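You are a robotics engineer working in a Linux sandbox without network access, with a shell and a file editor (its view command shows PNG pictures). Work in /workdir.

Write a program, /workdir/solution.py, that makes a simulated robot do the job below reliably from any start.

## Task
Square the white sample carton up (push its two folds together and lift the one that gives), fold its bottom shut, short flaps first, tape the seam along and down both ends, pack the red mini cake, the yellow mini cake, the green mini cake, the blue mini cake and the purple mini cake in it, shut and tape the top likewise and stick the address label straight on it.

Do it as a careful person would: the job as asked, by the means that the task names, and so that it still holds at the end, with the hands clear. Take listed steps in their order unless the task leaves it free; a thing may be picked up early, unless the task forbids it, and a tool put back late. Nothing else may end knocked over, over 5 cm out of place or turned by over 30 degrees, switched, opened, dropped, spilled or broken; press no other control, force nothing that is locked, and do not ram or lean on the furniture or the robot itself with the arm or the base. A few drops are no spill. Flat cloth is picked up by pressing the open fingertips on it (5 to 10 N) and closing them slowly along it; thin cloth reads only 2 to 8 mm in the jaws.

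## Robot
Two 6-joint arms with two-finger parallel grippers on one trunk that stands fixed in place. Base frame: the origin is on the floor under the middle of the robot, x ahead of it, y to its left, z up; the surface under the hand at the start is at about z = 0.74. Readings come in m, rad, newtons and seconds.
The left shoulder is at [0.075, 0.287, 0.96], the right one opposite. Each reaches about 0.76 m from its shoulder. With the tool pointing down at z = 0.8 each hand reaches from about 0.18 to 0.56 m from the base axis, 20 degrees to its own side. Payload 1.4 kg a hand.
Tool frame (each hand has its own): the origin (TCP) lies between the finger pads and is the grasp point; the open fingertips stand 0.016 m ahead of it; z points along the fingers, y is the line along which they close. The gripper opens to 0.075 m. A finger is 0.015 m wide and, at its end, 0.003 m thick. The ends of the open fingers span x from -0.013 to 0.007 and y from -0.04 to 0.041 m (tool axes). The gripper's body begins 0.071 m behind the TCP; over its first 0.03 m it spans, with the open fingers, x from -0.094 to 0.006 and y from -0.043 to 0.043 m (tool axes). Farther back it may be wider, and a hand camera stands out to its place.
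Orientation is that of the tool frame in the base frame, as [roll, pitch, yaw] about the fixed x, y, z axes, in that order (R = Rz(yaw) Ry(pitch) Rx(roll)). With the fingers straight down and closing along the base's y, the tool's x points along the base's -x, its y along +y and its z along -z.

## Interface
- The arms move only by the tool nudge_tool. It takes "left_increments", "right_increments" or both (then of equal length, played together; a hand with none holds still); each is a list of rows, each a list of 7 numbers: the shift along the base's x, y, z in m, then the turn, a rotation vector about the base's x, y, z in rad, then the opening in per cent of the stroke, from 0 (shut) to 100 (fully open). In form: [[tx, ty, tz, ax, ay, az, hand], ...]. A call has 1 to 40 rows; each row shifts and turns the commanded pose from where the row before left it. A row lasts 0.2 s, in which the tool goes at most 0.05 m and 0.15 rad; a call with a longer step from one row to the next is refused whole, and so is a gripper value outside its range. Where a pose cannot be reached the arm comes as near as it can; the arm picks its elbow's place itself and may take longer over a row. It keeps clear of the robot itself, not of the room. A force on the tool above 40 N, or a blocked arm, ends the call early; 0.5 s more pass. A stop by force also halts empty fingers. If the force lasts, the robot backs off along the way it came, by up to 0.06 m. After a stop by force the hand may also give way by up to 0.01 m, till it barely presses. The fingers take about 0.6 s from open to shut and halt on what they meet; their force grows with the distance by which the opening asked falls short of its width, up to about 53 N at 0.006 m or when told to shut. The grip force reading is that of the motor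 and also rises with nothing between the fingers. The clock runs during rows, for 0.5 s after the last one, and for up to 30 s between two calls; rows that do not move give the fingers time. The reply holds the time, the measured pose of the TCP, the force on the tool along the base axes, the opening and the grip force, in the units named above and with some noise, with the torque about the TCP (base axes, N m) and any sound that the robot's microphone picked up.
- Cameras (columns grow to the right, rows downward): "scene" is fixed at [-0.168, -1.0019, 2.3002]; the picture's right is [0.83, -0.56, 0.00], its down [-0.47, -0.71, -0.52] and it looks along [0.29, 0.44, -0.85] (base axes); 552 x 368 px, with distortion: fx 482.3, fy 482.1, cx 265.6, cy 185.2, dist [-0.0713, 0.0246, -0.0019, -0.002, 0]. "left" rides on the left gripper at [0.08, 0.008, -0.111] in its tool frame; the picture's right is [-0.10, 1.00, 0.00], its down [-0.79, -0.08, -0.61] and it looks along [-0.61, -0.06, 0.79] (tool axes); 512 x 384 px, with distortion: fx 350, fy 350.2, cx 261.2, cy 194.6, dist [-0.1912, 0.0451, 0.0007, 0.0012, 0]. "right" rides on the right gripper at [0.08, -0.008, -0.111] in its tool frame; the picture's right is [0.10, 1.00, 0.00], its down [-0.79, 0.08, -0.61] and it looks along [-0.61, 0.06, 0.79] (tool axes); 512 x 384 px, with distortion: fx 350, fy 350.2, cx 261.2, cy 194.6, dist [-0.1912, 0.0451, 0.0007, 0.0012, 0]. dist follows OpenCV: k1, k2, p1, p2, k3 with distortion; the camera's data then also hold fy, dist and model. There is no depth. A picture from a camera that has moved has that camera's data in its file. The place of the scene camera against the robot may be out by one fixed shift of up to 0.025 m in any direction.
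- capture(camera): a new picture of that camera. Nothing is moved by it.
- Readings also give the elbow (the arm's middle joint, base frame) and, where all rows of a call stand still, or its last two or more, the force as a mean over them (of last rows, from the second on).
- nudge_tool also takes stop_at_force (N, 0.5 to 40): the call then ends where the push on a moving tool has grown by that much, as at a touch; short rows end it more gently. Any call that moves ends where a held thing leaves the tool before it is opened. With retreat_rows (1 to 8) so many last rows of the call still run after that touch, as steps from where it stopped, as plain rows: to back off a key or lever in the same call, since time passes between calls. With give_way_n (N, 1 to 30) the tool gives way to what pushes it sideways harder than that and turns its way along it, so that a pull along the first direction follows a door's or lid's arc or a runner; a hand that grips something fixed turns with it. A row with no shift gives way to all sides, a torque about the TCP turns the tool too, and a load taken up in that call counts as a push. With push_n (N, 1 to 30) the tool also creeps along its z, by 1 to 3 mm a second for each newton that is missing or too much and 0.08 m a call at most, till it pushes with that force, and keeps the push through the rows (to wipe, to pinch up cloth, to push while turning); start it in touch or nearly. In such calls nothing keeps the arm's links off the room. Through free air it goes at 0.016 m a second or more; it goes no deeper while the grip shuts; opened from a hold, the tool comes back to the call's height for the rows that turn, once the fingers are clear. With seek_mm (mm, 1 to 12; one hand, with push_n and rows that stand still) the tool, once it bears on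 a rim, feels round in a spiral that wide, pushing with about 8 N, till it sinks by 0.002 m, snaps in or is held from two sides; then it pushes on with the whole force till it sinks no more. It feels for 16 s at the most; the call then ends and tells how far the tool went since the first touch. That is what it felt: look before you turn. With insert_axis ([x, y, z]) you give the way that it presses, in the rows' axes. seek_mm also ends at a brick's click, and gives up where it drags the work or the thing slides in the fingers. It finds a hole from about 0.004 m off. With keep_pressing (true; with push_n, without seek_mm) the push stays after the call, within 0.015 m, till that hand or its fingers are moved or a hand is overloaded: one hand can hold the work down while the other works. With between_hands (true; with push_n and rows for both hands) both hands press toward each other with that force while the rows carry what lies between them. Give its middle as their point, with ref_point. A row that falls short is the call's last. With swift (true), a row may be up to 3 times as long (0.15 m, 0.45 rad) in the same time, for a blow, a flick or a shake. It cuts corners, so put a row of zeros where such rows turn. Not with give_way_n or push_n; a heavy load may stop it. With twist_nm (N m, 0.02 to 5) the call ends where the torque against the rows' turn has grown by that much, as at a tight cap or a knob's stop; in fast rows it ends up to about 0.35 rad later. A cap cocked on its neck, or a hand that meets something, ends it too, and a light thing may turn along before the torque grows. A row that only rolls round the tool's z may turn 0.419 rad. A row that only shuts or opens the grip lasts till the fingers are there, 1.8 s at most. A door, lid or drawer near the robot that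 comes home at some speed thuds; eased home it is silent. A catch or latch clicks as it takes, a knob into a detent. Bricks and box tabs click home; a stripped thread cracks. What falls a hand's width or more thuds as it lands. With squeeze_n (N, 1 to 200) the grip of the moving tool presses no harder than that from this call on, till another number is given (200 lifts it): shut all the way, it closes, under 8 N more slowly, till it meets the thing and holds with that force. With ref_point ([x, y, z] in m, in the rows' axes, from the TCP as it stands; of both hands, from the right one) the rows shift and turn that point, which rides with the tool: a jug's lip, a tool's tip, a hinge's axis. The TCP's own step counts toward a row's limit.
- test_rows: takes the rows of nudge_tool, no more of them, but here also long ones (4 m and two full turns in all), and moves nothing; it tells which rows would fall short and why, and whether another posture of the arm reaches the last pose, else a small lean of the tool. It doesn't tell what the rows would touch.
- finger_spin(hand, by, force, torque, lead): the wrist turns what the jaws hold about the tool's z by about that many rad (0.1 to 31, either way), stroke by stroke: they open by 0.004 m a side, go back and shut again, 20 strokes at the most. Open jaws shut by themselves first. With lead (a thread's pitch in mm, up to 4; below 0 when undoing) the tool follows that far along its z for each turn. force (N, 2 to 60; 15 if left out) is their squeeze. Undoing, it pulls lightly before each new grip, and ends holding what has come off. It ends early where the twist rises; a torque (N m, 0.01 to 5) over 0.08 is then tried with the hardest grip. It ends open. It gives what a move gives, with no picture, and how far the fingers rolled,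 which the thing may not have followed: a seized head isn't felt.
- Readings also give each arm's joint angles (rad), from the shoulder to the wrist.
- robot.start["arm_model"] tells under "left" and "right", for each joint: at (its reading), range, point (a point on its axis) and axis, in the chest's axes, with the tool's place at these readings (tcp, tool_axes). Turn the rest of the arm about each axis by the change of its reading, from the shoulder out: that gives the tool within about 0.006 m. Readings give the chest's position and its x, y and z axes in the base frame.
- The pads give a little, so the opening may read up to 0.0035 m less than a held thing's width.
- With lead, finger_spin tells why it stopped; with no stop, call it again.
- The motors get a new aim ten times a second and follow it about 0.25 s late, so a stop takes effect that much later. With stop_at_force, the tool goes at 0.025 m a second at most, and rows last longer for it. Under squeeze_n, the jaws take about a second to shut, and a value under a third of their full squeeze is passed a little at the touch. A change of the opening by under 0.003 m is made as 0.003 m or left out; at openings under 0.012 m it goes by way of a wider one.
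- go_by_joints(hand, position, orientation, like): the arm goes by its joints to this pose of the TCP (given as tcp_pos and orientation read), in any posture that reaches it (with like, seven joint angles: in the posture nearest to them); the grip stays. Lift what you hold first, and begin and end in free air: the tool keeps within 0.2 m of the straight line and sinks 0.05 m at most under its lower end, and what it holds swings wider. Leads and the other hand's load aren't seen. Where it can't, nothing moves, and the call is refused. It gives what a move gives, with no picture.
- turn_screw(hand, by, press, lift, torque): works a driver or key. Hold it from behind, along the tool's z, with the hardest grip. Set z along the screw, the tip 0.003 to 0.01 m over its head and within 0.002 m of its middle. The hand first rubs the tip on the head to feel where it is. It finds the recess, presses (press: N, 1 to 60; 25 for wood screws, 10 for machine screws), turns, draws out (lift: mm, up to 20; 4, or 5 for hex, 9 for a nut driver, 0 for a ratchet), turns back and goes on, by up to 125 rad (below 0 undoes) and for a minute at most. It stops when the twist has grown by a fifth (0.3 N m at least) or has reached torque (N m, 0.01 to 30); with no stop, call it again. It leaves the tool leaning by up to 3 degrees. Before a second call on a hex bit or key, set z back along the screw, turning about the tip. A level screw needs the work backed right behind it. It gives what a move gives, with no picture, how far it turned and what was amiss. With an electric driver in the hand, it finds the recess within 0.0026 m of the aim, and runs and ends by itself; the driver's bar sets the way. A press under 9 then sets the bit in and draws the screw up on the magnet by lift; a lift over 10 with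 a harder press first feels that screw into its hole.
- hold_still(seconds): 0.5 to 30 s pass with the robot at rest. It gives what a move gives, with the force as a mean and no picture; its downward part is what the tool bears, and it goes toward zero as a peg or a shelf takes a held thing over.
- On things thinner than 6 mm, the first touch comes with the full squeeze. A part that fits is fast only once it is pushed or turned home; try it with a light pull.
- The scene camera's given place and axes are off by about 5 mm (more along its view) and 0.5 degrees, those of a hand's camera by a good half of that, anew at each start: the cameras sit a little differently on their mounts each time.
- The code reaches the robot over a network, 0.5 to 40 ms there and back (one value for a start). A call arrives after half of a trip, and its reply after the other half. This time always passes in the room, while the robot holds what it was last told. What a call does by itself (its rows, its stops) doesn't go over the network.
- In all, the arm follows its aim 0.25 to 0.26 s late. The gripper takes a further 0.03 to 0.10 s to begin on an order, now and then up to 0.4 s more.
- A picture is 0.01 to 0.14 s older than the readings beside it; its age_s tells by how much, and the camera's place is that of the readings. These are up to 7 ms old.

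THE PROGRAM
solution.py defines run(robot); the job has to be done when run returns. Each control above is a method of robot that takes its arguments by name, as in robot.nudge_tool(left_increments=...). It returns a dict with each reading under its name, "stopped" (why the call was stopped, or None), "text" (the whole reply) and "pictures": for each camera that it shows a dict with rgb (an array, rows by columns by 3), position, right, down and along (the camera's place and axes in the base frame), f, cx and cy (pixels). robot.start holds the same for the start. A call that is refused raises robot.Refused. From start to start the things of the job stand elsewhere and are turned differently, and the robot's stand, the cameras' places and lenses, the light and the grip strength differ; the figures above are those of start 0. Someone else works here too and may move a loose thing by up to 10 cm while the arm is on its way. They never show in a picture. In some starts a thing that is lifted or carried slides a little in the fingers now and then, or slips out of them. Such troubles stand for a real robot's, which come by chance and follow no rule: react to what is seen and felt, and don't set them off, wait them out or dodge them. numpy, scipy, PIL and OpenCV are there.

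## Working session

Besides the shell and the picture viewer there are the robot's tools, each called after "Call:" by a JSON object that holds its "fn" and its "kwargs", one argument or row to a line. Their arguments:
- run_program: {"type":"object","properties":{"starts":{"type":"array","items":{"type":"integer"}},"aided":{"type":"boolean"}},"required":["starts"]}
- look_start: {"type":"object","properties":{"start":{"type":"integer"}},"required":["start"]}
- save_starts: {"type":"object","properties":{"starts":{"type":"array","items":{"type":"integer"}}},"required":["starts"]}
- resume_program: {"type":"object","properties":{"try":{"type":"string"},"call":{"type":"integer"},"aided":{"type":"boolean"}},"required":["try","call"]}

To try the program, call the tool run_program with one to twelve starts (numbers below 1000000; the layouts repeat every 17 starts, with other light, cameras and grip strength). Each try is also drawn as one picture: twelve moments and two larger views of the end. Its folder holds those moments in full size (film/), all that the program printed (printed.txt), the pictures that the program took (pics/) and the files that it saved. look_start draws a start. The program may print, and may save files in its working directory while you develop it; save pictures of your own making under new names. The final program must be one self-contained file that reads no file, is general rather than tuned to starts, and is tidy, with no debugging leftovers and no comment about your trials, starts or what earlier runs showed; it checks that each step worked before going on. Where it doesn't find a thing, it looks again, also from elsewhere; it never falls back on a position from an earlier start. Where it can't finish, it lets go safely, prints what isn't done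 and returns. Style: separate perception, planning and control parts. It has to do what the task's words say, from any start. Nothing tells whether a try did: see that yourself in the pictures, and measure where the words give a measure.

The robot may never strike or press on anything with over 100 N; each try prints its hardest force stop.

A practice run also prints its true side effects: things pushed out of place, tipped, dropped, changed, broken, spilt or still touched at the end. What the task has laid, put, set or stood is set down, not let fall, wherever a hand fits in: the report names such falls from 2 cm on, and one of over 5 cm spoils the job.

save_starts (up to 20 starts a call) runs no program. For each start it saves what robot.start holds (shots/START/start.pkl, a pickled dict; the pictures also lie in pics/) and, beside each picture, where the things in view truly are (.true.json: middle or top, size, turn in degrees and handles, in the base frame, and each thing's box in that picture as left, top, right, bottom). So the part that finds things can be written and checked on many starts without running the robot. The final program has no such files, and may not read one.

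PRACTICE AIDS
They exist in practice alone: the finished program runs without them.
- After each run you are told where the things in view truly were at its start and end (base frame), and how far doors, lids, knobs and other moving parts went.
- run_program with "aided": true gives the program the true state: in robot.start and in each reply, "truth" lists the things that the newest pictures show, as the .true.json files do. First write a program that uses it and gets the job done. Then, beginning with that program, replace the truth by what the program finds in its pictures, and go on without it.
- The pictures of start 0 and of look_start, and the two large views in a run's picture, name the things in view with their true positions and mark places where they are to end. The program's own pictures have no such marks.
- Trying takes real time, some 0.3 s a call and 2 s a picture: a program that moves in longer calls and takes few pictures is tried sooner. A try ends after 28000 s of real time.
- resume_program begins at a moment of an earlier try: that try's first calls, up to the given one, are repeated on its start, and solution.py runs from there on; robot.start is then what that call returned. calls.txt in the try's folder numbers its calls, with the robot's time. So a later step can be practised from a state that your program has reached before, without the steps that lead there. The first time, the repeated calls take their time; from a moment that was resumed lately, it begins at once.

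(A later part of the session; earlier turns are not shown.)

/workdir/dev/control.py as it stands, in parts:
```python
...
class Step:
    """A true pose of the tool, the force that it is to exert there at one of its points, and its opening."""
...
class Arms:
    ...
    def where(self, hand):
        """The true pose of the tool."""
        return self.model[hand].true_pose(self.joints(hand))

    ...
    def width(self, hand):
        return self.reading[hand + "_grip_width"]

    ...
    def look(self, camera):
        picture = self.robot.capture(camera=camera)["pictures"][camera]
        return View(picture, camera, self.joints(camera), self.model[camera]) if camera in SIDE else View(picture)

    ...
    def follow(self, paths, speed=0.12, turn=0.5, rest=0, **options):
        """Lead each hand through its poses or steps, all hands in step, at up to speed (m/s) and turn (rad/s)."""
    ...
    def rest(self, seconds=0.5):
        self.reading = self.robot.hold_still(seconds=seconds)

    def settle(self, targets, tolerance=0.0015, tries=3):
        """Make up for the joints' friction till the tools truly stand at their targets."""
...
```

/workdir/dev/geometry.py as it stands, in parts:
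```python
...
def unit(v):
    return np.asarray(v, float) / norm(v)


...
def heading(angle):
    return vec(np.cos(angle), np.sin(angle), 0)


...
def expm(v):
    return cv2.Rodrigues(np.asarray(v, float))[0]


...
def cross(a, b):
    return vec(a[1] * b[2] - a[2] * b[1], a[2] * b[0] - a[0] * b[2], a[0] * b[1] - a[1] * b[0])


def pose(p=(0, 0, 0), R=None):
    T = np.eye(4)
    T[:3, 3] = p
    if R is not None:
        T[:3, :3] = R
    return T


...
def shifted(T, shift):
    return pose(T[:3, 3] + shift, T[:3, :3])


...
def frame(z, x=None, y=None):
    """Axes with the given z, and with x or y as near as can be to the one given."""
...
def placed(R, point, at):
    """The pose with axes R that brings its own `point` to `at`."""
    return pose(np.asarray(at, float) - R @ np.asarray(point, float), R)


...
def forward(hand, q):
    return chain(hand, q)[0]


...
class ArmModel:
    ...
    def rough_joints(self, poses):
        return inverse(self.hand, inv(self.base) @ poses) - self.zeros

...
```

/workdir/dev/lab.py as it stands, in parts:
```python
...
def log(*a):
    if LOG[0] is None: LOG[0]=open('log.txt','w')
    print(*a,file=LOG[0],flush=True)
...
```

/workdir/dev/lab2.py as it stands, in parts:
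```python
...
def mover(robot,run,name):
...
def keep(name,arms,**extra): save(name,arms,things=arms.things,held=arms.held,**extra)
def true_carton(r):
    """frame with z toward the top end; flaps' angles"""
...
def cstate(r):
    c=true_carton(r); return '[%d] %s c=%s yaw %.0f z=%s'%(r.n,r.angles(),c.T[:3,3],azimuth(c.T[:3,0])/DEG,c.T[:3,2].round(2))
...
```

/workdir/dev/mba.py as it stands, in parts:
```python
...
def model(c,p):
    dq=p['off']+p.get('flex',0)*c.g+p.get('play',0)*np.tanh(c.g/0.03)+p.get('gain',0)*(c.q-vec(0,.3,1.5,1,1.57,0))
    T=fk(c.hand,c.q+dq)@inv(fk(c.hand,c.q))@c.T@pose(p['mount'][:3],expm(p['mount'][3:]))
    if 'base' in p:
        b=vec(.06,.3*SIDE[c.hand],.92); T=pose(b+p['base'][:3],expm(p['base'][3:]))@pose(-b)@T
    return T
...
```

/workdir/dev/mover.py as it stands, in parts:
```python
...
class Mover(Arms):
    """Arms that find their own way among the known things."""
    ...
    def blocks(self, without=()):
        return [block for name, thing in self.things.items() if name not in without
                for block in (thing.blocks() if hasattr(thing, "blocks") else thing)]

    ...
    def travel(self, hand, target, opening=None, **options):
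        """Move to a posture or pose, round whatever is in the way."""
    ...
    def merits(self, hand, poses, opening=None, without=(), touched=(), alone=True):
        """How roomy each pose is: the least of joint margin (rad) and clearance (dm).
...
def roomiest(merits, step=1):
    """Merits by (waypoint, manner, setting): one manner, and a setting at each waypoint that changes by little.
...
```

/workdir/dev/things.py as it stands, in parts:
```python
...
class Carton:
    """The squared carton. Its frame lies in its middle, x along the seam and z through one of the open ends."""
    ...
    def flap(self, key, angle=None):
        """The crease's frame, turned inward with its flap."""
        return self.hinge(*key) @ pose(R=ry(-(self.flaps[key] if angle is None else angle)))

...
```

View /workdir/tmp/m.png

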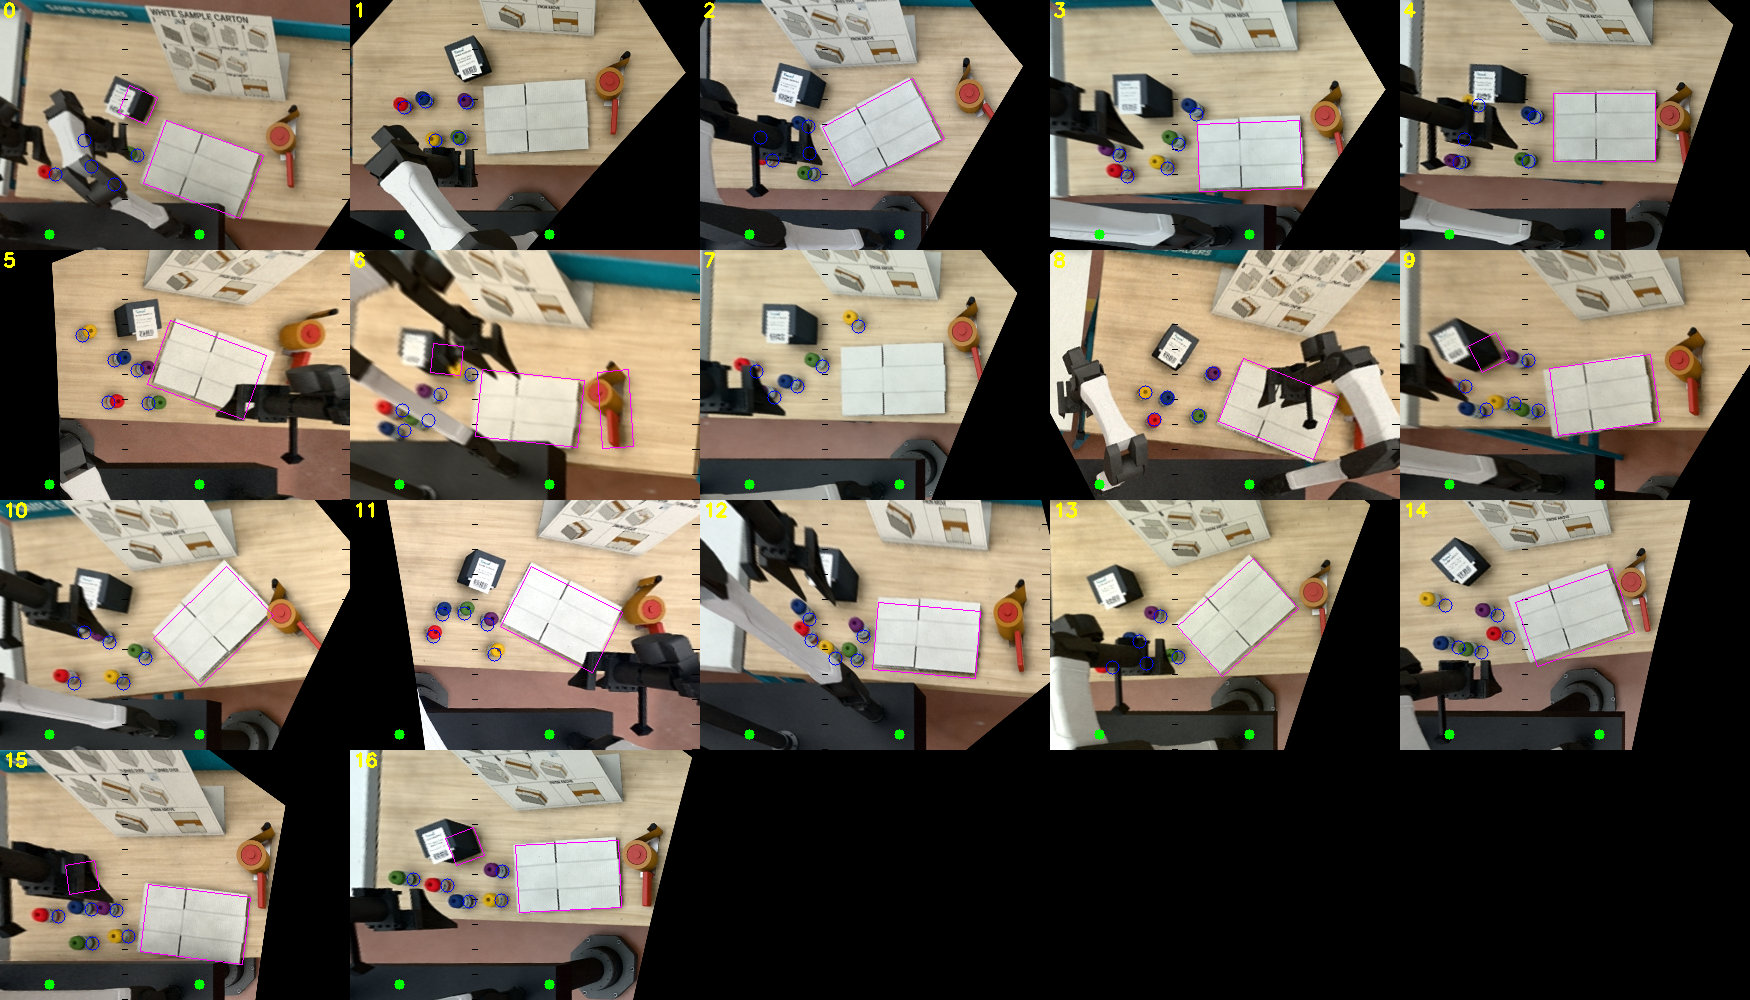

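```bash
cd /workdir/dev; cat > tumb2.py <<'E'
from lab2 import *
class Stub:
    start={h+k:v for h in SIDE for k,v in (('_tcp_pos',forward(h,PARK[h])[:3,3]),('_orientation',Rotation.from_matrix(forward(h,PARK[h])[:3,:3]).as_euler('xyz')),('_joint angles',np.insert(PARK[h],2,0)))}
arms=Mover(Stub)
def boxes(x,y,yaw,end,dx,total=90):
    # frame: X=u, Y=up when lying, Z = toward the lifted end
    u=heading(yaw*DEG); v=cross(EZ,u)*end   # end=-1: near end
    R0=np.c_[cross(EZ,v),EZ,v]; axis=cross(v,EZ); out=[]
    for t in np.linspace(0,1,7):
        a=t*total*DEG; R=expm(axis*a)@R0
        out.append(pose(vec(x,y,TABLE_Z+.0885*np.cos(a)+(.132 if end<0 else .052)*np.sin(a))-v*dx*t,R))
    return np.array(out)
def best(x,y,yaw,end,hands=SIDE):
    res=[]
    for dx in (0,.06):
      B=boxes(x,y,yaw,end,dx)
      for h in hands:
        for s in (1,-1):
          for flip in (1,-1):
            gs=np.arange(-30,91,10)
            G=np.array([pose((s*.122,w,.112),frame(-np.cos(g*DEG)*EZ-np.sin(g*DEG)*EY,y=flip*EX)) for g in gs for w in [.05*np.sign(g)]])
            M=arms.merits(h,B[:,None]@G[None],.03)
            # allowed slip: gamma decreases
            for slip in (0,2,4):
                idx=np.round(np.linspace(0,slip,7)).astype(int)
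                for k in range(slip,len(gs)):
                    res.append((M[np.arange(7),k-idx].min(),slip,h,s,flip,gs[k],dx))
    return [max(r for r in res if r[1]==sl) for sl in (0,2,4)]
if __name__=='__main__':
  for end in (-1,1):
    for x,y in ((.38,-.22),(.44,-.27),(.44,-.17)):
        for yaw in (-135,-120,-105,-90,-75,-60,-45,-30):
            print(end,x,y,yaw,' | '.join('%.2f %s s%d f%d g%d dx%.2f'%(r[0],r[2][0],*r[3:]) for r in best(x,y,yaw,end)))
E
time python tumb2.py
```

```text
-1 0.38 -0.22 -135 -0.23 r s1 f-1 g30 dx0.00 | -0.00 r s-1 f1 g20 dx0.00 | 0.13 r s-1 f1 g20 dx0.06
-1 0.38 -0.22 -120 -0.29 r s-1 f1 g10 dx0.00 | 0.02 r s-1 f-1 g10 dx0.06 | 0.27 l s-1 f-1 g10 dx0.00
-1 0.38 -0.22 -105 -0.35 r s-1 f-1 g0 dx0.00 | 0.06 r s-1 f-1 g10 dx0.06 | 0.09 l s-1 f-1 g10 dx0.00
-1 0.38 -0.22 -90 -0.44 r s-1 f-1 g10 dx0.00 | -0.15 r s1 f-1 g20 dx0.06 | -0.15 r s1 f-1 g20 dx0.06
-1 0.38 -0.22 -75 -0.46 r s1 f-1 g10 dx0.00 | 0.02 r s1 f-1 g20 dx0.00 | 0.02 r s1 f-1 g20 dx0.06
-1 0.38 -0.22 -60 -0.45 r s1 f-1 g10 dx0.00 | 0.24 r s1 f-1 g10 dx0.00 | 0.36 r s1 f-1 g20 dx0.06
-1 0.38 -0.22 -45 -0.31 r s1 f-1 g0 dx0.00 | 0.15 r s1 f-1 g10 dx0.00 | 0.33 r s1 f-1 g20 dx0.06
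-1 0.38 -0.22 -30 -0.19 r s-1 f-1 g20 dx0.00 | 0.19 r s1 f1 g10 dx0.00 | 0.25 r s1 f1 g20 dx0.00
-1 0.44 -0.27 -135 -0.13 r s1 f-1 g10 dx0.00 | 0.09 r s-1 f1 g10 dx0.00 | 0.21 r s-1 f1 g20 dx0.00
-1 0.44 -0.27 -120 -0.29 r s1 f-1 g10 dx0.00 | 0.06 r s-1 f-1 g10 dx0.00 | 0.25 r s-1 f-1 g20 dx0.00
-1 0.44 -0.27 -105 -0.44 r s-1 f-1 g0 dx0.00 | 0.19 r s-1 f-1 g10 dx0.00 | 0.40 r s-1 f-1 g20 dx0.00
-1 0.44 -0.27 -90 -0.55 r s1 f-1 g10 dx0.00 | 0.05 r s-1 f-1 g10 dx0.06 | 0.16 r s-1 f-1 g20 dx0.06
-1 0.44 -0.27 -75 -0.51 r s-1 f-1 g10 dx0.00 | 0.18 r s1 f-1 g10 dx0.00 | 0.29 r s1 f-1 g20 dx0.06
-1 0.44 -0.27 -60 -0.40 r s1 f-1 g0 dx0.00 | 0.14 r s1 f-1 g10 dx0.00 | 0.35 r s1 f-1 g20 dx0.00
-1 0.44 -0.27 -45 -0.19 r s-1 f-1 g10 dx0.00 | 0.06 r s-1 f-1 g20 dx0.00 | 0.18 r s1 f-1 g20 dx0.00
-1 0.44 -0.27 -30 -0.22 r s-1 f-1 g20 dx0.00 | 0.00 r s1 f1 g10 dx0.00 | 0.30 r s-1 f-1 g30 dx0.06
-1 0.44 -0.17 -135 -0.26 r s1 f-1 g20 dx0.00 | -0.03 r s1 f-1 g30 dx0.00 | -0.01 r s1 f-1 g50 dx0.00
-1 0.44 -0.17 -120 -0.16 r s1 f-1 g10 dx0.00 | 0.02 r s-1 f1 g10 dx0.00 | 0.24 l s-1 f-1 g10 dx0.00
-1 0.44 -0.17 -105 -0.47 r s1 f-1 g10 dx0.00 | -0.03 r s-1 f-1 g10 dx0.00 | 0.34 l s-1 f-1 g10 dx0.00
-1 0.44 -0.17 -90 -0.45 r s-1 f-1 g0 dx0.00 | 0.14 r s-1 f-1 g10 dx0.00 | 0.25 r s-1 f-1 g10 dx0.06
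-1 0.44 -0.17 -75 -0.62 l s-1 f1 g10 dx0.00 | 0.06 r s-1 f-1 g10 dx0.06 | 0.21 r s1 f-1 g30 dx0.00
-1 0.44 -0.17 -60 -0.56 l s-1 f1 g20 dx0.00 | 0.20 r s1 f-1 g10 dx0.00 | 0.35 r s1 f-1 g20 dx0.00
-1 0.44 -0.17 -45 -0.49 r s1 f-1 g0 dx0.00 | 0.07 r s1 f-1 g10 dx0.00 | 0.31 r s1 f-1 g10 dx0.06
-1 0.44 -0.17 -30 -0.30 r s-1 f-1 g10 dx0.00 | 0.09 r s-1 f-1 g20 dx0.00 | 0.20 r s-1 f-1 g30 dx0.06
1 0.38 -0.22 -135 -0.10 r s1 f-1 g80 dx0.00 | 0.09 r s-1 f1 g70 dx0.06 | 0.33 r s-1 f1 g80 dx0.00
1 0.38 -0.22 -120 -0.09 r s-1 f1 g80 dx0.00 | -0.03 r s-1 f1 g70 dx0.06 | 0.22 r s-1 f1 g80 dx0.06
1 0.38 -0.22 -105 -0.22 r s-1 f1 g80 dx0.00 | -0.06 r s-1 f1 g90 dx0.00 | 0.10 r s-1 f1 g90 dx0.00
1 0.38 -0.22 -90 -0.34 r s-1 f1 g80 dx0.06 | -0.01 r s-1 f1 g90 dx0.00 | 0.23 r s-1 f1 g90 dx0.00
1 0.38 -0.22 -75 -0.43 r s-1 f1 g90 dx0.00 | 0.07 r s-1 f1 g90 dx0.00 | 0.10 r s1 f1 g90 dx0.00
1 0.38 -0.22 -60 -0.33 r s1 f1 g80 dx0.00 | -0.05 r s1 f1 g90 dx0.06 | 0.09 r s1 f1 g90 dx0.00
1 0.38 -0.22 -45 -0.22 r s1 f1 g80 dx0.00 | -0.05 r s1 f1 g90 dx0.00 | 0.11 r s1 f1 g90 dx0.00
1 0.38 -0.22 -30 -0.01 r s1 f1 g70 dx0.00 | 0.15 l s1 f-1 g10 dx0.00 | 0.32 l s1 f-1 g20 dx0.00
1 0.44 -0.27 -135 0.10 r s-1 f1 g80 dx0.00 | 0.24 r s-1 f1 g90 dx0.00 | 0.38 r s-1 f1 g90 dx0.00
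1 0.44 -0.27 -120 -0.35 r s-1 f1 g80 dx0.06 | 0.06 r s-1 f1 g90 dx0.00 | 0.22 r s-1 f1 g90 dx0.00
1 0.44 -0.27 -105 -0.52 r s-1 f1 g80 dx0.06 | -0.34 r s-1 f1 g90 dx0.06 | -0.34 r s-1 f1 g90 dx0.06
1 0.44 -0.27 -90 -0.47 r s-1 f1 g90 dx0.00 | -0.47 r s-1 f1 g90 dx0.06 | -0.47 r s-1 f1 g90 dx0.06
1 0.44 -0.27 -75 -0.45 r s1 f1 g90 dx0.00 | -0.42 r s1 f1 g90 dx0.06 | -0.42 r s1 f1 g90 dx0.06
1 0.44 -0.27 -60 -0.45 r s1 f1 g80 dx0.06 | 0.05 r s1 f1 g90 dx0.00 | 0.08 r s1 f1 g90 dx0.06
1 0.44 -0.27 -45 -0.05 r s1 f1 g80 dx0.06 | 0.13 r s1 f1 g90 dx0.06 | 0.29 r s1 f1 g90 dx0.00
1 0.44 -0.27 -30 0.15 r s1 f1 g80 dx0.00 | 0.34 r s1 f1 g90 dx0.00 | 0.43 r s1 f1 g90 dx0.06
1 0.44 -0.17 -135 0.04 r s-1 f1 g70 dx0.00 | 0.31 r s-1 f1 g90 dx0.00 | 0.43 r s-1 f1 g90 dx0.00
1 0.44 -0.17 -120 0.02 r s-1 f1 g80 dx0.00 | 0.28 r s-1 f1 g90 dx0.00 | 0.32 r s-1 f1 g90 dx0.00
1 0.44 -0.17 -105 -0.44 r s-1 f1 g80 dx0.06 | 0.09 r s-1 f1 g90 dx0.00 | 0.09 r s-1 f1 g90 dx0.06
1 0.44 -0.17 -90 -0.48 r s-1 f1 g90 dx0.00 | -0.44 r s-1 f1 g90 dx0.06 | -0.44 r s-1 f1 g90 dx0.06
1 0.44 -0.17 -75 -0.55 l s1 f-1 g80 dx0.06 | -0.42 l s1 f-1 g90 dx0.06 | -0.42 l s1 f-1 g90 dx0.06
1 0.44 -0.17 -60 -0.44 l s1 f-1 g70 dx0.00 | -0.36 l s1 f-1 g80 dx0.00 | 0.02 l s1 f-1 g90 dx0.00
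1 0.44 -0.17 -45 -0.45 l s1 f1 g40 dx0.00 | -0.36 r s1 f1 g90 dx0.06 | -0.34 l s1 f1 g60 dx0.00
1 0.44 -0.17 -30 -0.35 r s1 f1 g80 dx0.06 | 0.16 r s1 f1 g90 dx0.06 | 0.32 l s1 f1 g20 dx0.00
real	0m1.167s
user	0m1.282s
sys	0m0.062s
```

```bash
cd /workdir/dev; cat > tumb3.py <<'E'
from tumb2 import *
def two(x,y,yaw,xe=None,ye=None,yawe=None):
    u=heading(yaw*DEG); v=cross(EZ,u); out=''
    xe,ye,yawe=xe or x-.03,ye or y,yawe or yaw
    for h in SIDE:
        p0=vec(x,y,.828)-v*.112-SIDE[h]*u*.122; p1=vec(xe,ye,.74+.25)-SIDE[h]*heading(yawe*DEG)*.122
        ps=np.arange(20,100,5)
        P=np.array([[[pose(p0+(p1-p0)*t,rz((yaw+(yawe-yaw)*t+90)*DEG)@frame(vec(np.cos(p*DEG),0,-np.sin(p*DEG)),y=f*EY)) for p in ps] for f in (1,-1)] for t in np.linspace(0,1,6)])
        M=arms.merits(h,P,.03); k,idx,m=roomiest(M,2)
        ok=lambda row:'%d..%d'%(ps[row>.1].min(),ps[row>.1].max()) if (row>.1).any() else '-'
        out+=' | %s %.2f f%d %s  start %s end %s'%(h[0],m,k,ps[idx],ok(M[0,k]),ok(M[-1,k]))
    return out
for x,y in ((.374,-.219),(.42,-.22),(.46,-.22),(.44,-.27),(.48,-.27),(.44,-.17)):
    for yaw in (-110,-100,-90,-80): print(x,y,yaw,two(x,y,yaw))
E
python tumb3.py
```

```text
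0.374 -0.219 -110  | l 0.36 f0 [70 65 60 55 50 50]  start 25..95 end 20..60 | r 0.35 f0 [90 85 80 80 75 75]  start 75..95 end 20..95
0.374 -0.219 -100  | l 0.31 f0 [80 75 70 65 60 55]  start 75..95 end 20..60 | r 0.34 f0 [90 85 85 80 80 80]  start 75..95 end 20..90
0.374 -0.219 -90  | l 0.31 f0 [85 75 65 60 55 50]  start 75..95 end 20..60 | r 0.41 f0 [90 85 80 75 75 75]  start 75..95 end 20..90
0.374 -0.219 -80  | l 0.28 f0 [85 75 65 55 45 40]  start 75..95 end 20..55 | r 0.41 f0 [85 80 75 75 75 75]  start 75..95 end 20..90
0.42 -0.22 -110  | l 0.55 f0 [30 30 30 30 30 30]  start 20..90 end 20..50 | r 0.37 f0 [85 80 80 75 75 75]  start 75..95 end 20..90
0.42 -0.22 -100  | l 0.34 f0 [60 60 55 50 45 45]  start 25..95 end 20..55 | r 0.43 f0 [85 80 75 75 75 75]  start 75..95 end 20..90
0.42 -0.22 -90  | l 0.34 f0 [75 65 60 55 50 45]  start 65..95 end 20..55 | r 0.36 f0 [75 75 75 75 75 75]  start 65..95 end 20..85
0.42 -0.22 -80  | l 0.29 f0 [80 70 60 50 45 40]  start 75..95 end 20..50 | r 0.49 f0 [70 70 70 70 70 70]  start 35..95 end 20..85
0.46 -0.22 -110  | l 0.57 f0 [30 30 30 30 30 30]  start 20..80 end 20..45 | r 0.41 f0 [75 75 75 75 75 75]  start 50..95 end 20..85
0.46 -0.22 -100  | l 0.56 f0 [30 30 30 30 30 30]  start 20..85 end 20..50 | r 0.44 f0 [70 70 70 70 70 70]  start 45..95 end 20..85
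0.46 -0.22 -90  | l 0.35 f0 [30 30 30 30 30 30]  start 20..85 end 20..45 | r 0.54 f0 [65 65 65 65 65 65]  start 35..95 end 20..85
0.46 -0.22 -80  | l 0.29 f0 [60 55 45 40 35 30]  start 25..85 end 20..40 | r 0.56 f0 [55 55 55 55 55 55]  start 25..95 end 20..80
0.44 -0.27 -110  | l 0.46 f0 [25 25 25 25 25 25]  start 20..75 end 20..40 | r 0.39 f0 [80 75 75 75 75 75]  start 70..95 end 20..90
0.44 -0.27 -100  | l 0.41 f0 [30 30 30 30 30 30]  start 20..75 end 20..40 | r 0.37 f0 [75 75 75 75 75 75]  start 65..95 end 20..85
0.44 -0.27 -90  | l 0.28 f0 [60 50 40 35 30 25]  start 25..75 end 20..35 | r 0.43 f0 [70 70 70 70 70 70]  start 35..95 end 20..85
0.44 -0.27 -80  | l 0.20 f1 [65 60 55 45 35 35]  start 55..85 end 25..40 | r 0.54 f0 [60 60 60 60 60 60]  start 20..95 end 20..85
0.48 -0.27 -110  | l 0.43 f0 [25 25 25 25 25 25]  start 20..70 end 20..35 | r 0.51 f0 [70 70 70 70 70 70]  start 40..95 end 20..85
0.48 -0.27 -100  | l 0.41 f0 [25 25 25 25 25 25]  start 20..70 end 20..35 | r 0.55 f0 [65 65 65 65 65 65]  start 35..95 end 20..85
0.48 -0.27 -90  | l 0.34 f0 [20 20 20 20 20 20]  start 20..65 end 20..30 | r 0.57 f0 [55 55 55 55 55 55]  start 25..95 end 20..80
0.48 -0.27 -80  | l 0.19 f0 [25 25 20 20 20 20]  start 20..50 end 20..20 | r 0.56 f0 [45 45 45 45 45 45]  start 20..95 end 20..80
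0.44 -0.17 -110  | l 0.58 f0 [30 30 30 30 30 30]  start 20..95 end 20..60 | r 0.39 f0 [80 75 75 75 75 75]  start 70..95 end 20..90
0.44 -0.17 -100  | l 0.43 f0 [45 45 45 45 45 45]  start 20..95 end 20..60 | r 0.37 f0 [75 75 75 75 75 75]  start 65..95 end 20..85
0.44 -0.17 -90  | l 0.34 f0 [65 60 60 55 55 55]  start 25..95 end 20..60 | r 0.43 f0 [70 70 70 70 70 70]  start 45..95 end 20..85
0.44 -0.17 -80  | l 0.37 f0 [75 70 65 60 55 50]  start 65..95 end 20..60 | r 0.53 f0 [60 60 60 60 60 60]  start 35..95 end 20..85
```

```bash
cd /workdir/dev; cat > exp14.py <<'E'
from lab2 import *
def run(robot):
    r,arms,_=mover(robot,'20_3','square'); arms.look('scene')
    c=arms.things['carton']=true_carton(r); log(cstate(r))
    u=unit(c.T[:3,0]*vec(1,1,0)); v=cross(EZ,u); c0=c.T[:3,3]
    def G(h,mid,p,op=None): return Step(pose(mid-SIDE[h]*u*.122,frame(v*np.cos(p*DEG)-EZ*np.sin(p*DEG),x=v+EZ)),opening=op)
    m0=c0-v*.116; P0={'left':75,'right':78}; P1={'left':58,'right':80}
    def show(tag):
        arms.look('scene'); log(tag,cstate(r),[(tf(inv(true_carton(r).T),arms.where(h)[:3,3])*1000).round() for h in SIDE],[arms.width(h) for h in SIDE],[arms.reading[h+'_grip_force'] for h in SIDE])
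    for h in SIDE: arms.travel(h,shifted(G(h,m0,P0[h]).T,.12*EZ-.03*v),.04)
    arms.follow({h:[G(h,m0+.04*EZ-.02*v,P0[h]),G(h,m0,P0[h])] for h in SIDE},speed=.06)
    arms.settle({h:G(h,m0,P0[h]).T for h in SIDE}); show('at'); arms.look('left'); arms.look('right')
    arms.follow({h:[G(h,m0,P0[h],0)] for h in SIDE},rest=8,squeeze_n=3); show('shut'); keep('pinched',arms)
    m1=vec(.36,c0[1],.74+.1355+.116+.02)
    for t in (.2,.4,.6,.8,1):
        arms.follow({h:[G(h,m0+(m1-m0)*vec(t*t,t,t),P0[h]+(P1[h]-P0[h])*t)] for h in SIDE},speed=.05); show(t)
    arms.rest(2); show('hang')
    for dz in (.01,.02,.03):
        arms.follow({h:[G(h,m1-dz*EZ,P1[h])] for h in SIDE},speed=.03); show(dz)
    keep('down',arms)
    arms.follow({h:[G(h,m1-dz*EZ,P1[h],.04)] for h in SIDE},rest=2); show('open')
    arms.follow({h:[G(h,m1+.03*EZ-.03*v,P1[h]-10)] for h in SIDE},speed=.06); show('free')
    keep('stood',arms)
E
python dry.py exp14 20_3 141 && sed -i 's/from exp[0-9]* /from exp14 /' ../solution.py; cat ../solution.py
```

```text
import sys
sys.path.insert(0,'/workdir/dev')
from exp10 import runTraceback (most recent call last):
  File "/workdir/dev/dry.py", line 34, in <module>
    d=Dry(sys.argv[2],int(sys.argv[3])); importlib.import_module(sys.argv[1]).run(d); print('dry ok, %.0f s'%d.t)
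                                         ~~~~~~~~~~~~~~~~~~~~~~~~~~~~~~~~~~~~~~~~^^^
  File "/workdir/dev/exp14.py", line 10, in run
    for h in SIDE: arms.travel(h,shifted(G(h,m0,P0[h]).T,.12*EZ-.03*v),.04)
                   ~~~~~~~~~~~^^^^^^^^^^^^^^^^^^^^^^^^^^^^^^^^^^^^^^^^^^^^^
  File "/workdir/dev/mover.py", line 32, in travel
    raise Failure("a pose is beyond the reach of the %s arm" % hand)
geometry.Failure: a pose is beyond the reach of the right arm
```

```bash
cd /workdir/dev; sed -i 's/.12\*EZ-.03\*v),.04)/.12*EZ-.01*v),.04)/; s/m0+.04\*EZ-.02\*v/m0+.04*EZ-.01*v/' exp14.py; python - <<'E'
from tumb2 import *
for p in (70,75,80,85,90):
  for x in (.24,.258,.28):
    print(p,x,[arms.model['right'].rough_joints(pose((x,-.341,z),frame(EX*np.cos(p*DEG)-EZ*np.sin(p*DEG),x=EX+EZ)))[1:4].round(2) for z in (.83,.89,.95)])
E
```

```text
70 0.24 [array([-0.73,  3.01,  0.54]), array([-0.87,  2.8 ,  0.9 ]), array([-0.87,  2.56,  1.14])]
70 0.258 [array([-0.59,  2.98,  0.43]), array([-0.77,  2.77,  0.81]), array([-0.79,  2.54,  1.07])]
70 0.28 [array([-0.44,  2.93,  0.32]), array([-0.64,  2.73,  0.72]), array([-0.69,  2.51,  0.99])]
75 0.24 [array([-0.63,  2.95,  0.58]), array([-0.77,  2.73,  0.94]), array([-0.78,  2.5 ,  1.18])]
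75 0.258 [array([-0.51,  2.91,  0.5 ]), array([-0.67,  2.71,  0.86]), array([-0.7 ,  2.48,  1.12])]
75 0.28 [array([-0.38,  2.85,  0.42]), array([-0.56,  2.66,  0.78]), array([-0.6 ,  2.44,  1.05])]
80 0.24 [array([-0.53,  2.88,  0.63]), array([-0.67,  2.67,  0.98]), array([-0.69,  2.44,  1.23])]
80 0.258 [array([-0.42,  2.83,  0.57]), array([-0.58,  2.64,  0.92]), array([-0.61,  2.41,  1.18])]
80 0.28 [array([-0.31,  2.77,  0.51]), array([-0.47,  2.59,  0.85]), array([-0.52,  2.37,  1.12])]
85 0.24 [array([-0.44,  2.81,  0.69]), array([-0.58,  2.61,  1.02]), array([-0.6 ,  2.38,  1.28])]
85 0.258 [array([-0.34,  2.76,  0.64]), array([-0.49,  2.57,  0.98]), array([-0.53,  2.35,  1.24])]
85 0.28 [array([-0.23,  2.69,  0.6 ]), array([-0.38,  2.51,  0.93]), array([-0.44,  2.3 ,  1.19])]
90 0.24 [array([-0.34,  2.73,  0.75]), array([-0.48,  2.55,  1.07]), array([-0.52,  2.32,  1.33])]
90 0.258 [array([-0.26,  2.68,  0.72]), array([-0.4 ,  2.5 ,  1.04]), array([-0.44,  2.29,  1.3 ])]
90 0.28 [array([-0.16,  2.61,  0.69]), array([-0.3 ,  2.44,  1.  ]), array([-0.35,  2.23,  1.26])]
```

```bash
cd /workdir/dev; python dry.py exp14 20_3 141 2>&1 | tail -3; cat ../tmp/dry/log.txt
```

```text
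  File "/workdir/dev/mover.py", line 32, in travel
    raise Failure("a pose is beyond the reach of the %s arm" % hand)
geometry.Failure: a pose is beyond the reach of the right arm
TEXT 142 
[142] kw=86.9 ltf=1.3 lw=93.1 rbf=0.2 rw=93.1 c=[ 0.374 -0.219  0.828] yaw -90 z=[ 1.   -0.01  0.  ]
TEXT 143 
```

```bash
cd /workdir/dev; cat > tumb3.py <<'E'
from tumb2 import *
def two(x,y,yaw,w,xe=None,ye=None,yawe=None):
    u=heading(yaw*DEG); v=cross(EZ,u); out=''
    xe,ye,yawe=xe or x-.05,ye or y,yawe or yaw
    R0=np.c_[u,EZ,-v]; pin=vec(0,w,.116); m0=vec(x,y,.8285)+R0@pin; m1=vec(xe,ye,.74+.1355+.116+.01)
    ts=np.linspace(0,1,6)
    B=[placed(rz((yawe-yaw)*t*DEG)@expm(-u*t*PI/2)@R0,pin,m0+(m1-m0)*t) for t in ts]
    for h in SIDE:
        ps=np.arange(10,100,5); M=[]
        for t,b in zip(ts,B):
            P=np.array([[pose(tf(b,pin-SIDE[h]*.122*EX),rz((yaw+(yawe-yaw)*t+90)*DEG)@frame(vec(np.cos(p*DEG),0,-np.sin(p*DEG)),y=EY)) for p in ps]])
            M.append(arms.merits(h,P,.03,touched=Carton(b).blocks(((1,0,1),(1,0,-1)))))
        M=np.array(M); k,idx,m=roomiest(M,2)
        ok=lambda row:'%d..%d'%(ps[row>.1].min(),ps[row>.1].max()) if (row>.1).any() else '-'
        out+=' | %s %.2f %s  start %s end %s'%(h[0],m,ps[idx],ok(M[0,k]),ok(M[-1,k]))
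    return out
for w in (0,-.03):
  for x,y in ((.42,-.22),(.46,-.22),(.44,-.27),(.48,-.27),(.44,-.17)):
    for yaw in (-100,-90,-80): print(w,x,y,yaw,two(x,y,yaw,w))
E
python tumb3.py
```

```text
0 0.42 -0.22 -100  | l 0.09 [25 25 25 25 25 30]  start - end 20..55 | r -0.12 [35 30 40 40 40 40]  start - end 20..90
0 0.42 -0.22 -90  | l -0.04 [20 15 15 20 25 30]  start - end 20..55 | r -0.12 [30 40 45 45 45 45]  start - end 20..85
0 0.42 -0.22 -80  | l -0.20 [15 10 10 15 25 30]  start - end 20..50 | r -0.02 [25 35 40 40 40 40]  start - end 20..85
0 0.46 -0.22 -100  | l 0.25 [20 20 20 20 25 30]  start 15..20 end 20..50 | r -0.07 [30 40 40 40 40 40]  start - end 20..85
0 0.46 -0.22 -90  | l 0.16 [20 20 25 25 25 30]  start 20..20 end 20..50 | r -0.05 [25 35 40 40 40 40]  start - end 20..85
0 0.46 -0.22 -80  | l 0.09 [25 25 25 30 30 30]  start - end 20..40 | r 0.09 [25 35 35 35 35 35]  start - end 20..80
0 0.44 -0.27 -100  | l 0.20 [20 25 25 25 25 30]  start 20..20 end 20..40 | r -0.11 [30 40 45 45 45 45]  start - end 20..85
0 0.44 -0.27 -90  | l 0.09 [25 25 25 25 25 30]  start - end 20..35 | r -0.03 [25 35 35 35 35 35]  start - end 20..85
0 0.44 -0.27 -80  | l -0.03 [20 20 25 25 20 20]  start - end 20..20 | r 0.13 [20 30 30 30 30 30]  start 20..20 end 20..80
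0 0.48 -0.27 -100  | l 0.25 [20 20 20 20 25 30]  start 10..20 end 20..35 | r -0.04 [25 35 35 35 35 35]  start - end 20..85
0 0.48 -0.27 -90  | l 0.25 [20 25 25 25 25 25]  start 15..20 end 20..30 | r 0.09 [25 35 35 35 35 35]  start - end 20..80
0 0.48 -0.27 -80  | l 0.11 [20 20 20 20 20 20]  start 20..20 end 20..20 | r 0.24 [20 25 30 30 30 30]  start 15..20 end 20..80
0 0.44 -0.17 -100  | l 0.20 [20 20 20 20 25 30]  start 20..20 end 20..60 | r -0.09 [30 40 45 45 45 45]  start - end 20..85
0 0.44 -0.17 -90  | l 0.09 [25 25 25 25 25 30]  start - end 20..65 | r -0.08 [30 40 40 40 40 40]  start - end 20..85
0 0.44 -0.17 -80  | l -0.03 [20 15 15 20 25 30]  start - end 20..60 | r -0.04 [25 35 40 40 40 40]  start - end 20..85
-0.03 0.42 -0.22 -100  | l 0.04 [30 30 30 35 40 45]  start - end 30..55 | r -0.11 [40 35 45 45 45 45]  start - end 30..90
-0.03 0.42 -0.22 -90  | l -0.09 [30 20 20 30 35 40]  start - end 30..55 | r -0.09 [35 45 50 50 50 50]  start - end 30..85
-0.03 0.42 -0.22 -80  | l -0.26 [25 15 10 15 25 35]  start - end 30..50 | r 0.01 [30 40 45 45 45 45]  start - end 30..85
-0.03 0.46 -0.22 -100  | l 0.17 [25 25 25 30 35 40]  start 25..25 end 30..50 | r -0.10 [30 40 45 45 45 45]  start - end 30..85
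-0.03 0.46 -0.22 -90  | l 0.13 [25 25 30 35 35 40]  start 25..25 end 30..50 | r -0.00 [30 40 45 45 45 45]  start - end 30..85
-0.03 0.46 -0.22 -80  | l 0.04 [30 30 30 30 30 35]  start - end 30..40 | r 0.11 [25 35 40 40 40 45]  start 25..25 end 30..80
-0.03 0.44 -0.27 -100  | l 0.17 [25 30 30 30 35 35]  start 25..25 end 30..40 | r -0.08 [35 45 50 50 50 50]  start - end 30..85
-0.03 0.44 -0.27 -90  | l 0.04 [30 30 30 30 30 35]  start - end 30..35 | r 0.01 [30 40 45 45 45 45]  start - end 30..85
-0.03 0.44 -0.27 -80  | l -0.07 [30 20 25 25 20 25]  start - end - | r 0.16 [25 35 40 40 40 45]  start 25..25 end 30..80
-0.03 0.48 -0.27 -100  | l 0.17 [25 25 25 25 30 35]  start 25..25 end 30..35 | r 0.01 [30 40 45 45 45 45]  start - end 30..85
-0.03 0.48 -0.27 -90  | l 0.14 [25 25 25 25 25 30]  start 25..25 end 30..30 | r 0.10 [25 35 40 40 40 45]  start 25..25 end 30..80
-0.03 0.48 -0.27 -80  | l 0.01 [25 25 20 20 20 25]  start 25..25 end - | r 0.17 [25 30 35 35 40 45]  start 25..25 end 30..80
-0.03 0.44 -0.17 -100  | l 0.17 [25 25 30 35 40 45]  start 25..25 end 30..60 | r -0.07 [35 45 50 50 50 50]  start - end 30..85
-0.03 0.44 -0.17 -90  | l 0.04 [30 30 30 35 40 45]  start - end 30..65 | r -0.11 [30 40 45 45 45 45]  start - end 30..85
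-0.03 0.44 -0.17 -80  | l -0.07 [30 20 20 30 35 40]  start - end 30..60 | r 0.01 [30 40 45 45 45 45]  start - end 30..85
```

```bash
cd /workdir/dev; cat > tumb4.py <<'E'
from tumb2 import *
KEY=(1,1,1)
def path(x,y,yaw,xe,ye,yawe,foot):
    lying=lambda yaw: np.c_[heading(yaw*DEG),EZ,-heading(yaw*DEG+PI/2)]
    corner=vec(0,-.0885,-foot); apex=np.arctan2(foot+.05,.175)
    p0=vec(x,y,.8285)+lying(yaw)@corner; p1=vec(xe,ye,.74)-heading(yawe*DEG+PI/2)*.0885
    th=np.r_[np.linspace(0,apex,4),np.linspace(apex,PI/2,4)[1:]]; t=np.minimum(1,th/apex)
    return [placed(lying(yaw+(yawe-yaw)*k)@rx(-a),corner,p0+(p1-p0)*k) for a,k in zip(th,t)],th,apex
def one(h,B,th,apex,e0max):
    es=np.arange(0,125,5)*DEG; manners=[(s,p,f) for s in (-.08,-.04,0,.04,.08) for p in range(-60,61,15) for f in (1,-1) if abs(s-.04*np.tan(p*DEG))<.095]
    G=np.array([pose((CARD/2,s,.065),frame(vec(0,np.sin(p*DEG),-np.cos(p*DEG)),y=f*EX)) for s,p,f in manners]); M=[]
    for b,a in zip(B,th):
        c=Carton(b); F=np.array([c.flap(KEY,a-e) for e in es])
        lead=np.interp(a,[0,apex,PI/2],[0,15*DEG,-35*DEG]); ok=(es-a>=lead-1e-6)&(es-a<=(e0max if a==0 else 45)*DEG+1e-6)
        m=np.full((len(G),len(es)),-1.); m[:,ok]=arms.merits(h,F[None,ok]@G[:,None],.02,touched=c.blocks((KEY,))); M.append(m)
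    k,idx,m=roomiest(np.array(M),6)
    return '%s %.2f %s %s'%(h[0],m,manners[k],(es[idx]/DEG).round().astype(int))
if __name__=='__main__':
  for foot in (.132,.054):
   for x,y,yaw in ((.374,-.219,-90),(.42,-.22,-90),(.42,-.27,-90),(.42,-.27,-105),(.42,-.27,-75),(.46,-.27,-90)):
    for xe in (.38,.44):
      P=path(x,y,yaw,xe,y,yaw,foot); print(foot,x,y,yaw,xe,*[one(h,*P,e) for e in (10,30) for h in SIDE],sep=' | ')
E
time python tumb4.py
```

```text
0.132 | 0.374 | -0.219 | -90 | 0.38 | l 0.04 (-0.04, -60, 1) [10 40 55 65 75 75 70] | r 0.11 (0, -15, -1) [10 30 45 65 60 60 65] | l 0.14 (-0.08, -60, 1) [30 50 60 65 60 60 55] | r 0.29 (0.08, 15, -1) [30 45 55 65 65 65 65]
0.132 | 0.374 | -0.219 | -90 | 0.44 | l 0.04 (-0.04, -60, 1) [10 40 55 65 65 60 55] | r 0.12 (-0.08, -30, -1) [10 30 45 65 65 65 65] | l 0.06 (0.04, -45, 1) [30 45 55 65 60 60 55] | r 0.34 (0.04, 0, -1) [30 40 50 65 65 65 65]
0.132 | 0.42 | -0.22 | -90 | 0.38 | l 0.22 (0.04, -45, 1) [10 40 55 65 65 65 65] | r 0.20 (0.08, 0, -1) [10 30 50 65 65 70 75] | l 0.31 (0.04, -45, 1) [30 45 55 65 65 65 65] | r 0.30 (0.08, 15, -1) [30 40 50 65 65 65 65]
0.132 | 0.42 | -0.22 | -90 | 0.44 | l 0.22 (0.04, -45, 1) [10 35 50 65 60 60 55] | r 0.20 (0.08, 0, -1) [10 30 45 65 65 65 70] | l 0.26 (0.04, -45, 1) [30 45 55 65 60 60 55] | r 0.34 (0.04, 0, -1) [30 40 50 65 65 65 65]
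0.132 | 0.42 | -0.27 | -90 | 0.38 | l 0.11 (0.04, -45, 1) [10 40 55 65 60 60 55] | r 0.13 (0.08, 60, 1) [10 30 50 65 75 85 90] | l 0.26 (0.04, -45, 1) [30 50 60 65 60 60 55] | r 0.25 (0.08, 0, -1) [30 40 50 65 65 70 75]
0.132 | 0.42 | -0.27 | -90 | 0.44 | l -0.08 (0, -60, 1) [10 35 50 65 65 60 55] | r 0.08 (-0.08, -45, -1) [10 30 45 65 65 65 65] | l -0.08 (0, -60, 1) [30 45 55 65 65 60 55] | r 0.27 (-0.08, -45, -1) [30 40 50 65 65 65 65]
0.132 | 0.42 | -0.27 | -105 | 0.38 | l 0.20 (0.04, -45, 1) [10 30 50 65 60 60 55] | r 0.21 (0.04, 0, -1) [10 30 45 65 65 65 65] | l 0.20 (0.04, -45, 1) [30 45 55 65 60 60 55] | r 0.38 (0.08, 15, -1) [30 40 55 65 65 65 65]
0.132 | 0.42 | -0.27 | -105 | 0.44 | l -0.34 (0.04, -45, -1) [10 40 50 65 65 60 55] | r 0.21 (0.04, 0, -1) [10 30 50 65 65 65 65] | l -0.34 (0.04, -45, -1) [30 40 50 65 65 60 55] | r 0.38 (0.08, 15, -1) [30 40 55 65 65 65 65]
0.132 | 0.42 | -0.27 | -75 | 0.38 | l -0.00 (0, -60, 1) [10 40 60 70 75 80 80] | r 0.14 (-0.08, 0, 1) [10 30 45 65 65 70 75] | l -0.00 (0, -60, 1) [30 55 65 70 75 80 80] | r 0.26 (-0.08, -15, 1) [30 40 50 65 65 65 65]
0.132 | 0.42 | -0.27 | -75 | 0.44 | l -0.06 (0, -60, 1) [10 40 55 65 65 65 65] | r 0.18 (-0.04, 15, 1) [10 30 45 65 60 65 70] | l -0.06 (0, -60, 1) [30 50 55 65 65 65 65] | r 0.32 (-0.04, 0, 1) [30 45 55 65 65 65 65]
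0.132 | 0.46 | -0.27 | -90 | 0.38 | l 0.25 (0.04, -45, 1) [10 35 55 65 60 60 55] | r 0.16 (0.04, 45, 1) [10 30 50 65 65 70 70] | l 0.26 (0.04, -45, 1) [30 45 55 65 60 60 55] | r 0.31 (0.08, 45, 1) [30 45 55 65 65 65 65]
0.132 | 0.46 | -0.27 | -90 | 0.44 | l -0.08 (0, -60, 1) [10 35 50 65 65 60 55] | r 0.20 (-0.08, -45, -1) [10 30 45 65 65 65 65] | l -0.08 (0, -60, 1) [30 45 55 65 65 60 55] | r 0.31 (0.08, 45, 1) [30 45 55 65 65 65 65]
0.054 | 0.374 | -0.219 | -90 | 0.38 | l 0.05 (0, -60, 1) [10 40 55 65 75 85 90] | r 0.12 (-0.08, -30, -1) [10 25 40 50 50 55 55] | l 0.14 (-0.08, -60, 1) [30 50 55 60 55 55 55] | r 0.35 (-0.08, -30, -1) [30 40 45 50 50 55 55]
0.054 | 0.374 | -0.219 | -90 | 0.44 | l 0.04 (-0.04, -60, 1) [10 35 45 55 65 70 60] | r 0.12 (-0.08, -30, -1) [10 25 40 50 50 55 55] | l 0.06 (0.04, -45, 1) [30 45 50 55 55 55 60] | r 0.41 (-0.04, -30, -1) [30 40 45 50 50 55 55]
0.054 | 0.42 | -0.22 | -90 | 0.38 | l 0.22 (0.04, -45, 1) [10 40 55 60 60 60 60] | r 0.21 (0.04, -15, -1) [10 25 40 50 60 70 75] | l 0.31 (0.04, -45, 1) [30 45 55 60 60 60 60] | r 0.36 (-0.08, -30, -1) [30 40 45 50 50 55 55]
0.054 | 0.42 | -0.22 | -90 | 0.44 | l 0.22 (0.04, -45, 1) [10 30 40 50 50 55 60] | r 0.21 (0.04, -15, -1) [10 25 40 50 60 70 75] | l 0.31 (0.04, -45, 1) [30 40 45 50 50 55 60] | r 0.44 (-0.04, -30, -1) [30 40 45 50 50 55 55]
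0.054 | 0.42 | -0.27 | -90 | 0.38 | l 0.11 (0.04, -45, 1) [10 40 55 65 60 60 60] | r 0.21 (0.08, -15, -1) [10 25 40 50 65 75 85] | l 0.28 (0.04, -45, 1) [30 50 60 65 60 60 60] | r 0.37 (-0.08, -45, -1) [30 40 45 50 50 55 55]
0.054 | 0.42 | -0.27 | -90 | 0.44 | l 0.11 (0.04, -45, 1) [10 35 45 50 50 55 55] | r 0.17 (0.08, -15, -1) [10 25 40 55 65 75 80] | l 0.25 (0.04, -45, 1) [30 40 45 50 50 55 55] | r 0.37 (-0.08, -45, -1) [30 40 45 50 50 55 55]
0.054 | 0.42 | -0.27 | -105 | 0.38 | l 0.26 (0.04, -45, 1) [10 25 40 50 50 55 55] | r 0.21 (0.04, 0, -1) [10 25 35 50 50 55 60] | l 0.26 (0.04, -45, 1) [30 40 45 50 50 55 55] | r 0.37 (0, 0, -1) [30 40 45 50 50 55 55]
0.054 | 0.42 | -0.27 | -105 | 0.44 | l 0.04 (0.04, -45, 1) [10 25 35 50 50 55 55] | r 0.21 (0.04, 0, -1) [10 25 35 50 50 55 60] | l 0.04 (0.04, -45, 1) [30 35 40 50 50 55 55] | r 0.45 (-0.04, -15, -1) [30 35 40 50 50 55 55]
0.054 | 0.42 | -0.27 | -75 | 0.38 | l 0.05 (-0.04, -60, 1) [10 40 60 70 60 70 70] | r 0.22 (-0.04, 15, 1) [10 25 40 50 60 70 75] | l 0.11 (0, -60, 1) [30 55 65 75 80 85 95] | r 0.33 (0.04, 30, 1) [30 40 45 50 50 55 55]
0.054 | 0.42 | -0.27 | -75 | 0.44 | l -0.02 (0, -60, 1) [10 40 55 60 65 75 75] | r 0.22 (-0.04, 15, 1) [10 25 40 50 60 70 75] | l 0.03 (0.04, -45, 1) [30 50 55 60 55 55 55] | r 0.45 (0.04, 30, 1) [30 35 40 50 50 55 55]
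0.054 | 0.46 | -0.27 | -90 | 0.38 | l 0.23 (0.04, -45, 1) [10 35 50 60 60 60 60] | r 0.20 (-0.08, -45, -1) [10 25 40 50 50 55 55] | l 0.31 (0.04, -45, 1) [30 45 55 65 60 60 60] | r 0.41 (-0.08, -45, -1) [30 40 45 50 50 55 55]
0.054 | 0.46 | -0.27 | -90 | 0.44 | l 0.25 (0.04, -45, 1) [10 25 40 50 50 55 55] | r 0.20 (-0.08, -45, -1) [10 25 40 50 50 55 55] | l 0.25 (0.04, -45, 1) [30 40 45 50 50 55 55] | r 0.42 (-0.08, -45, -1) [30 40 45 50 50 55 55]
real	0m8.149s
user	0m7.954s
sys	0m0.335s
```

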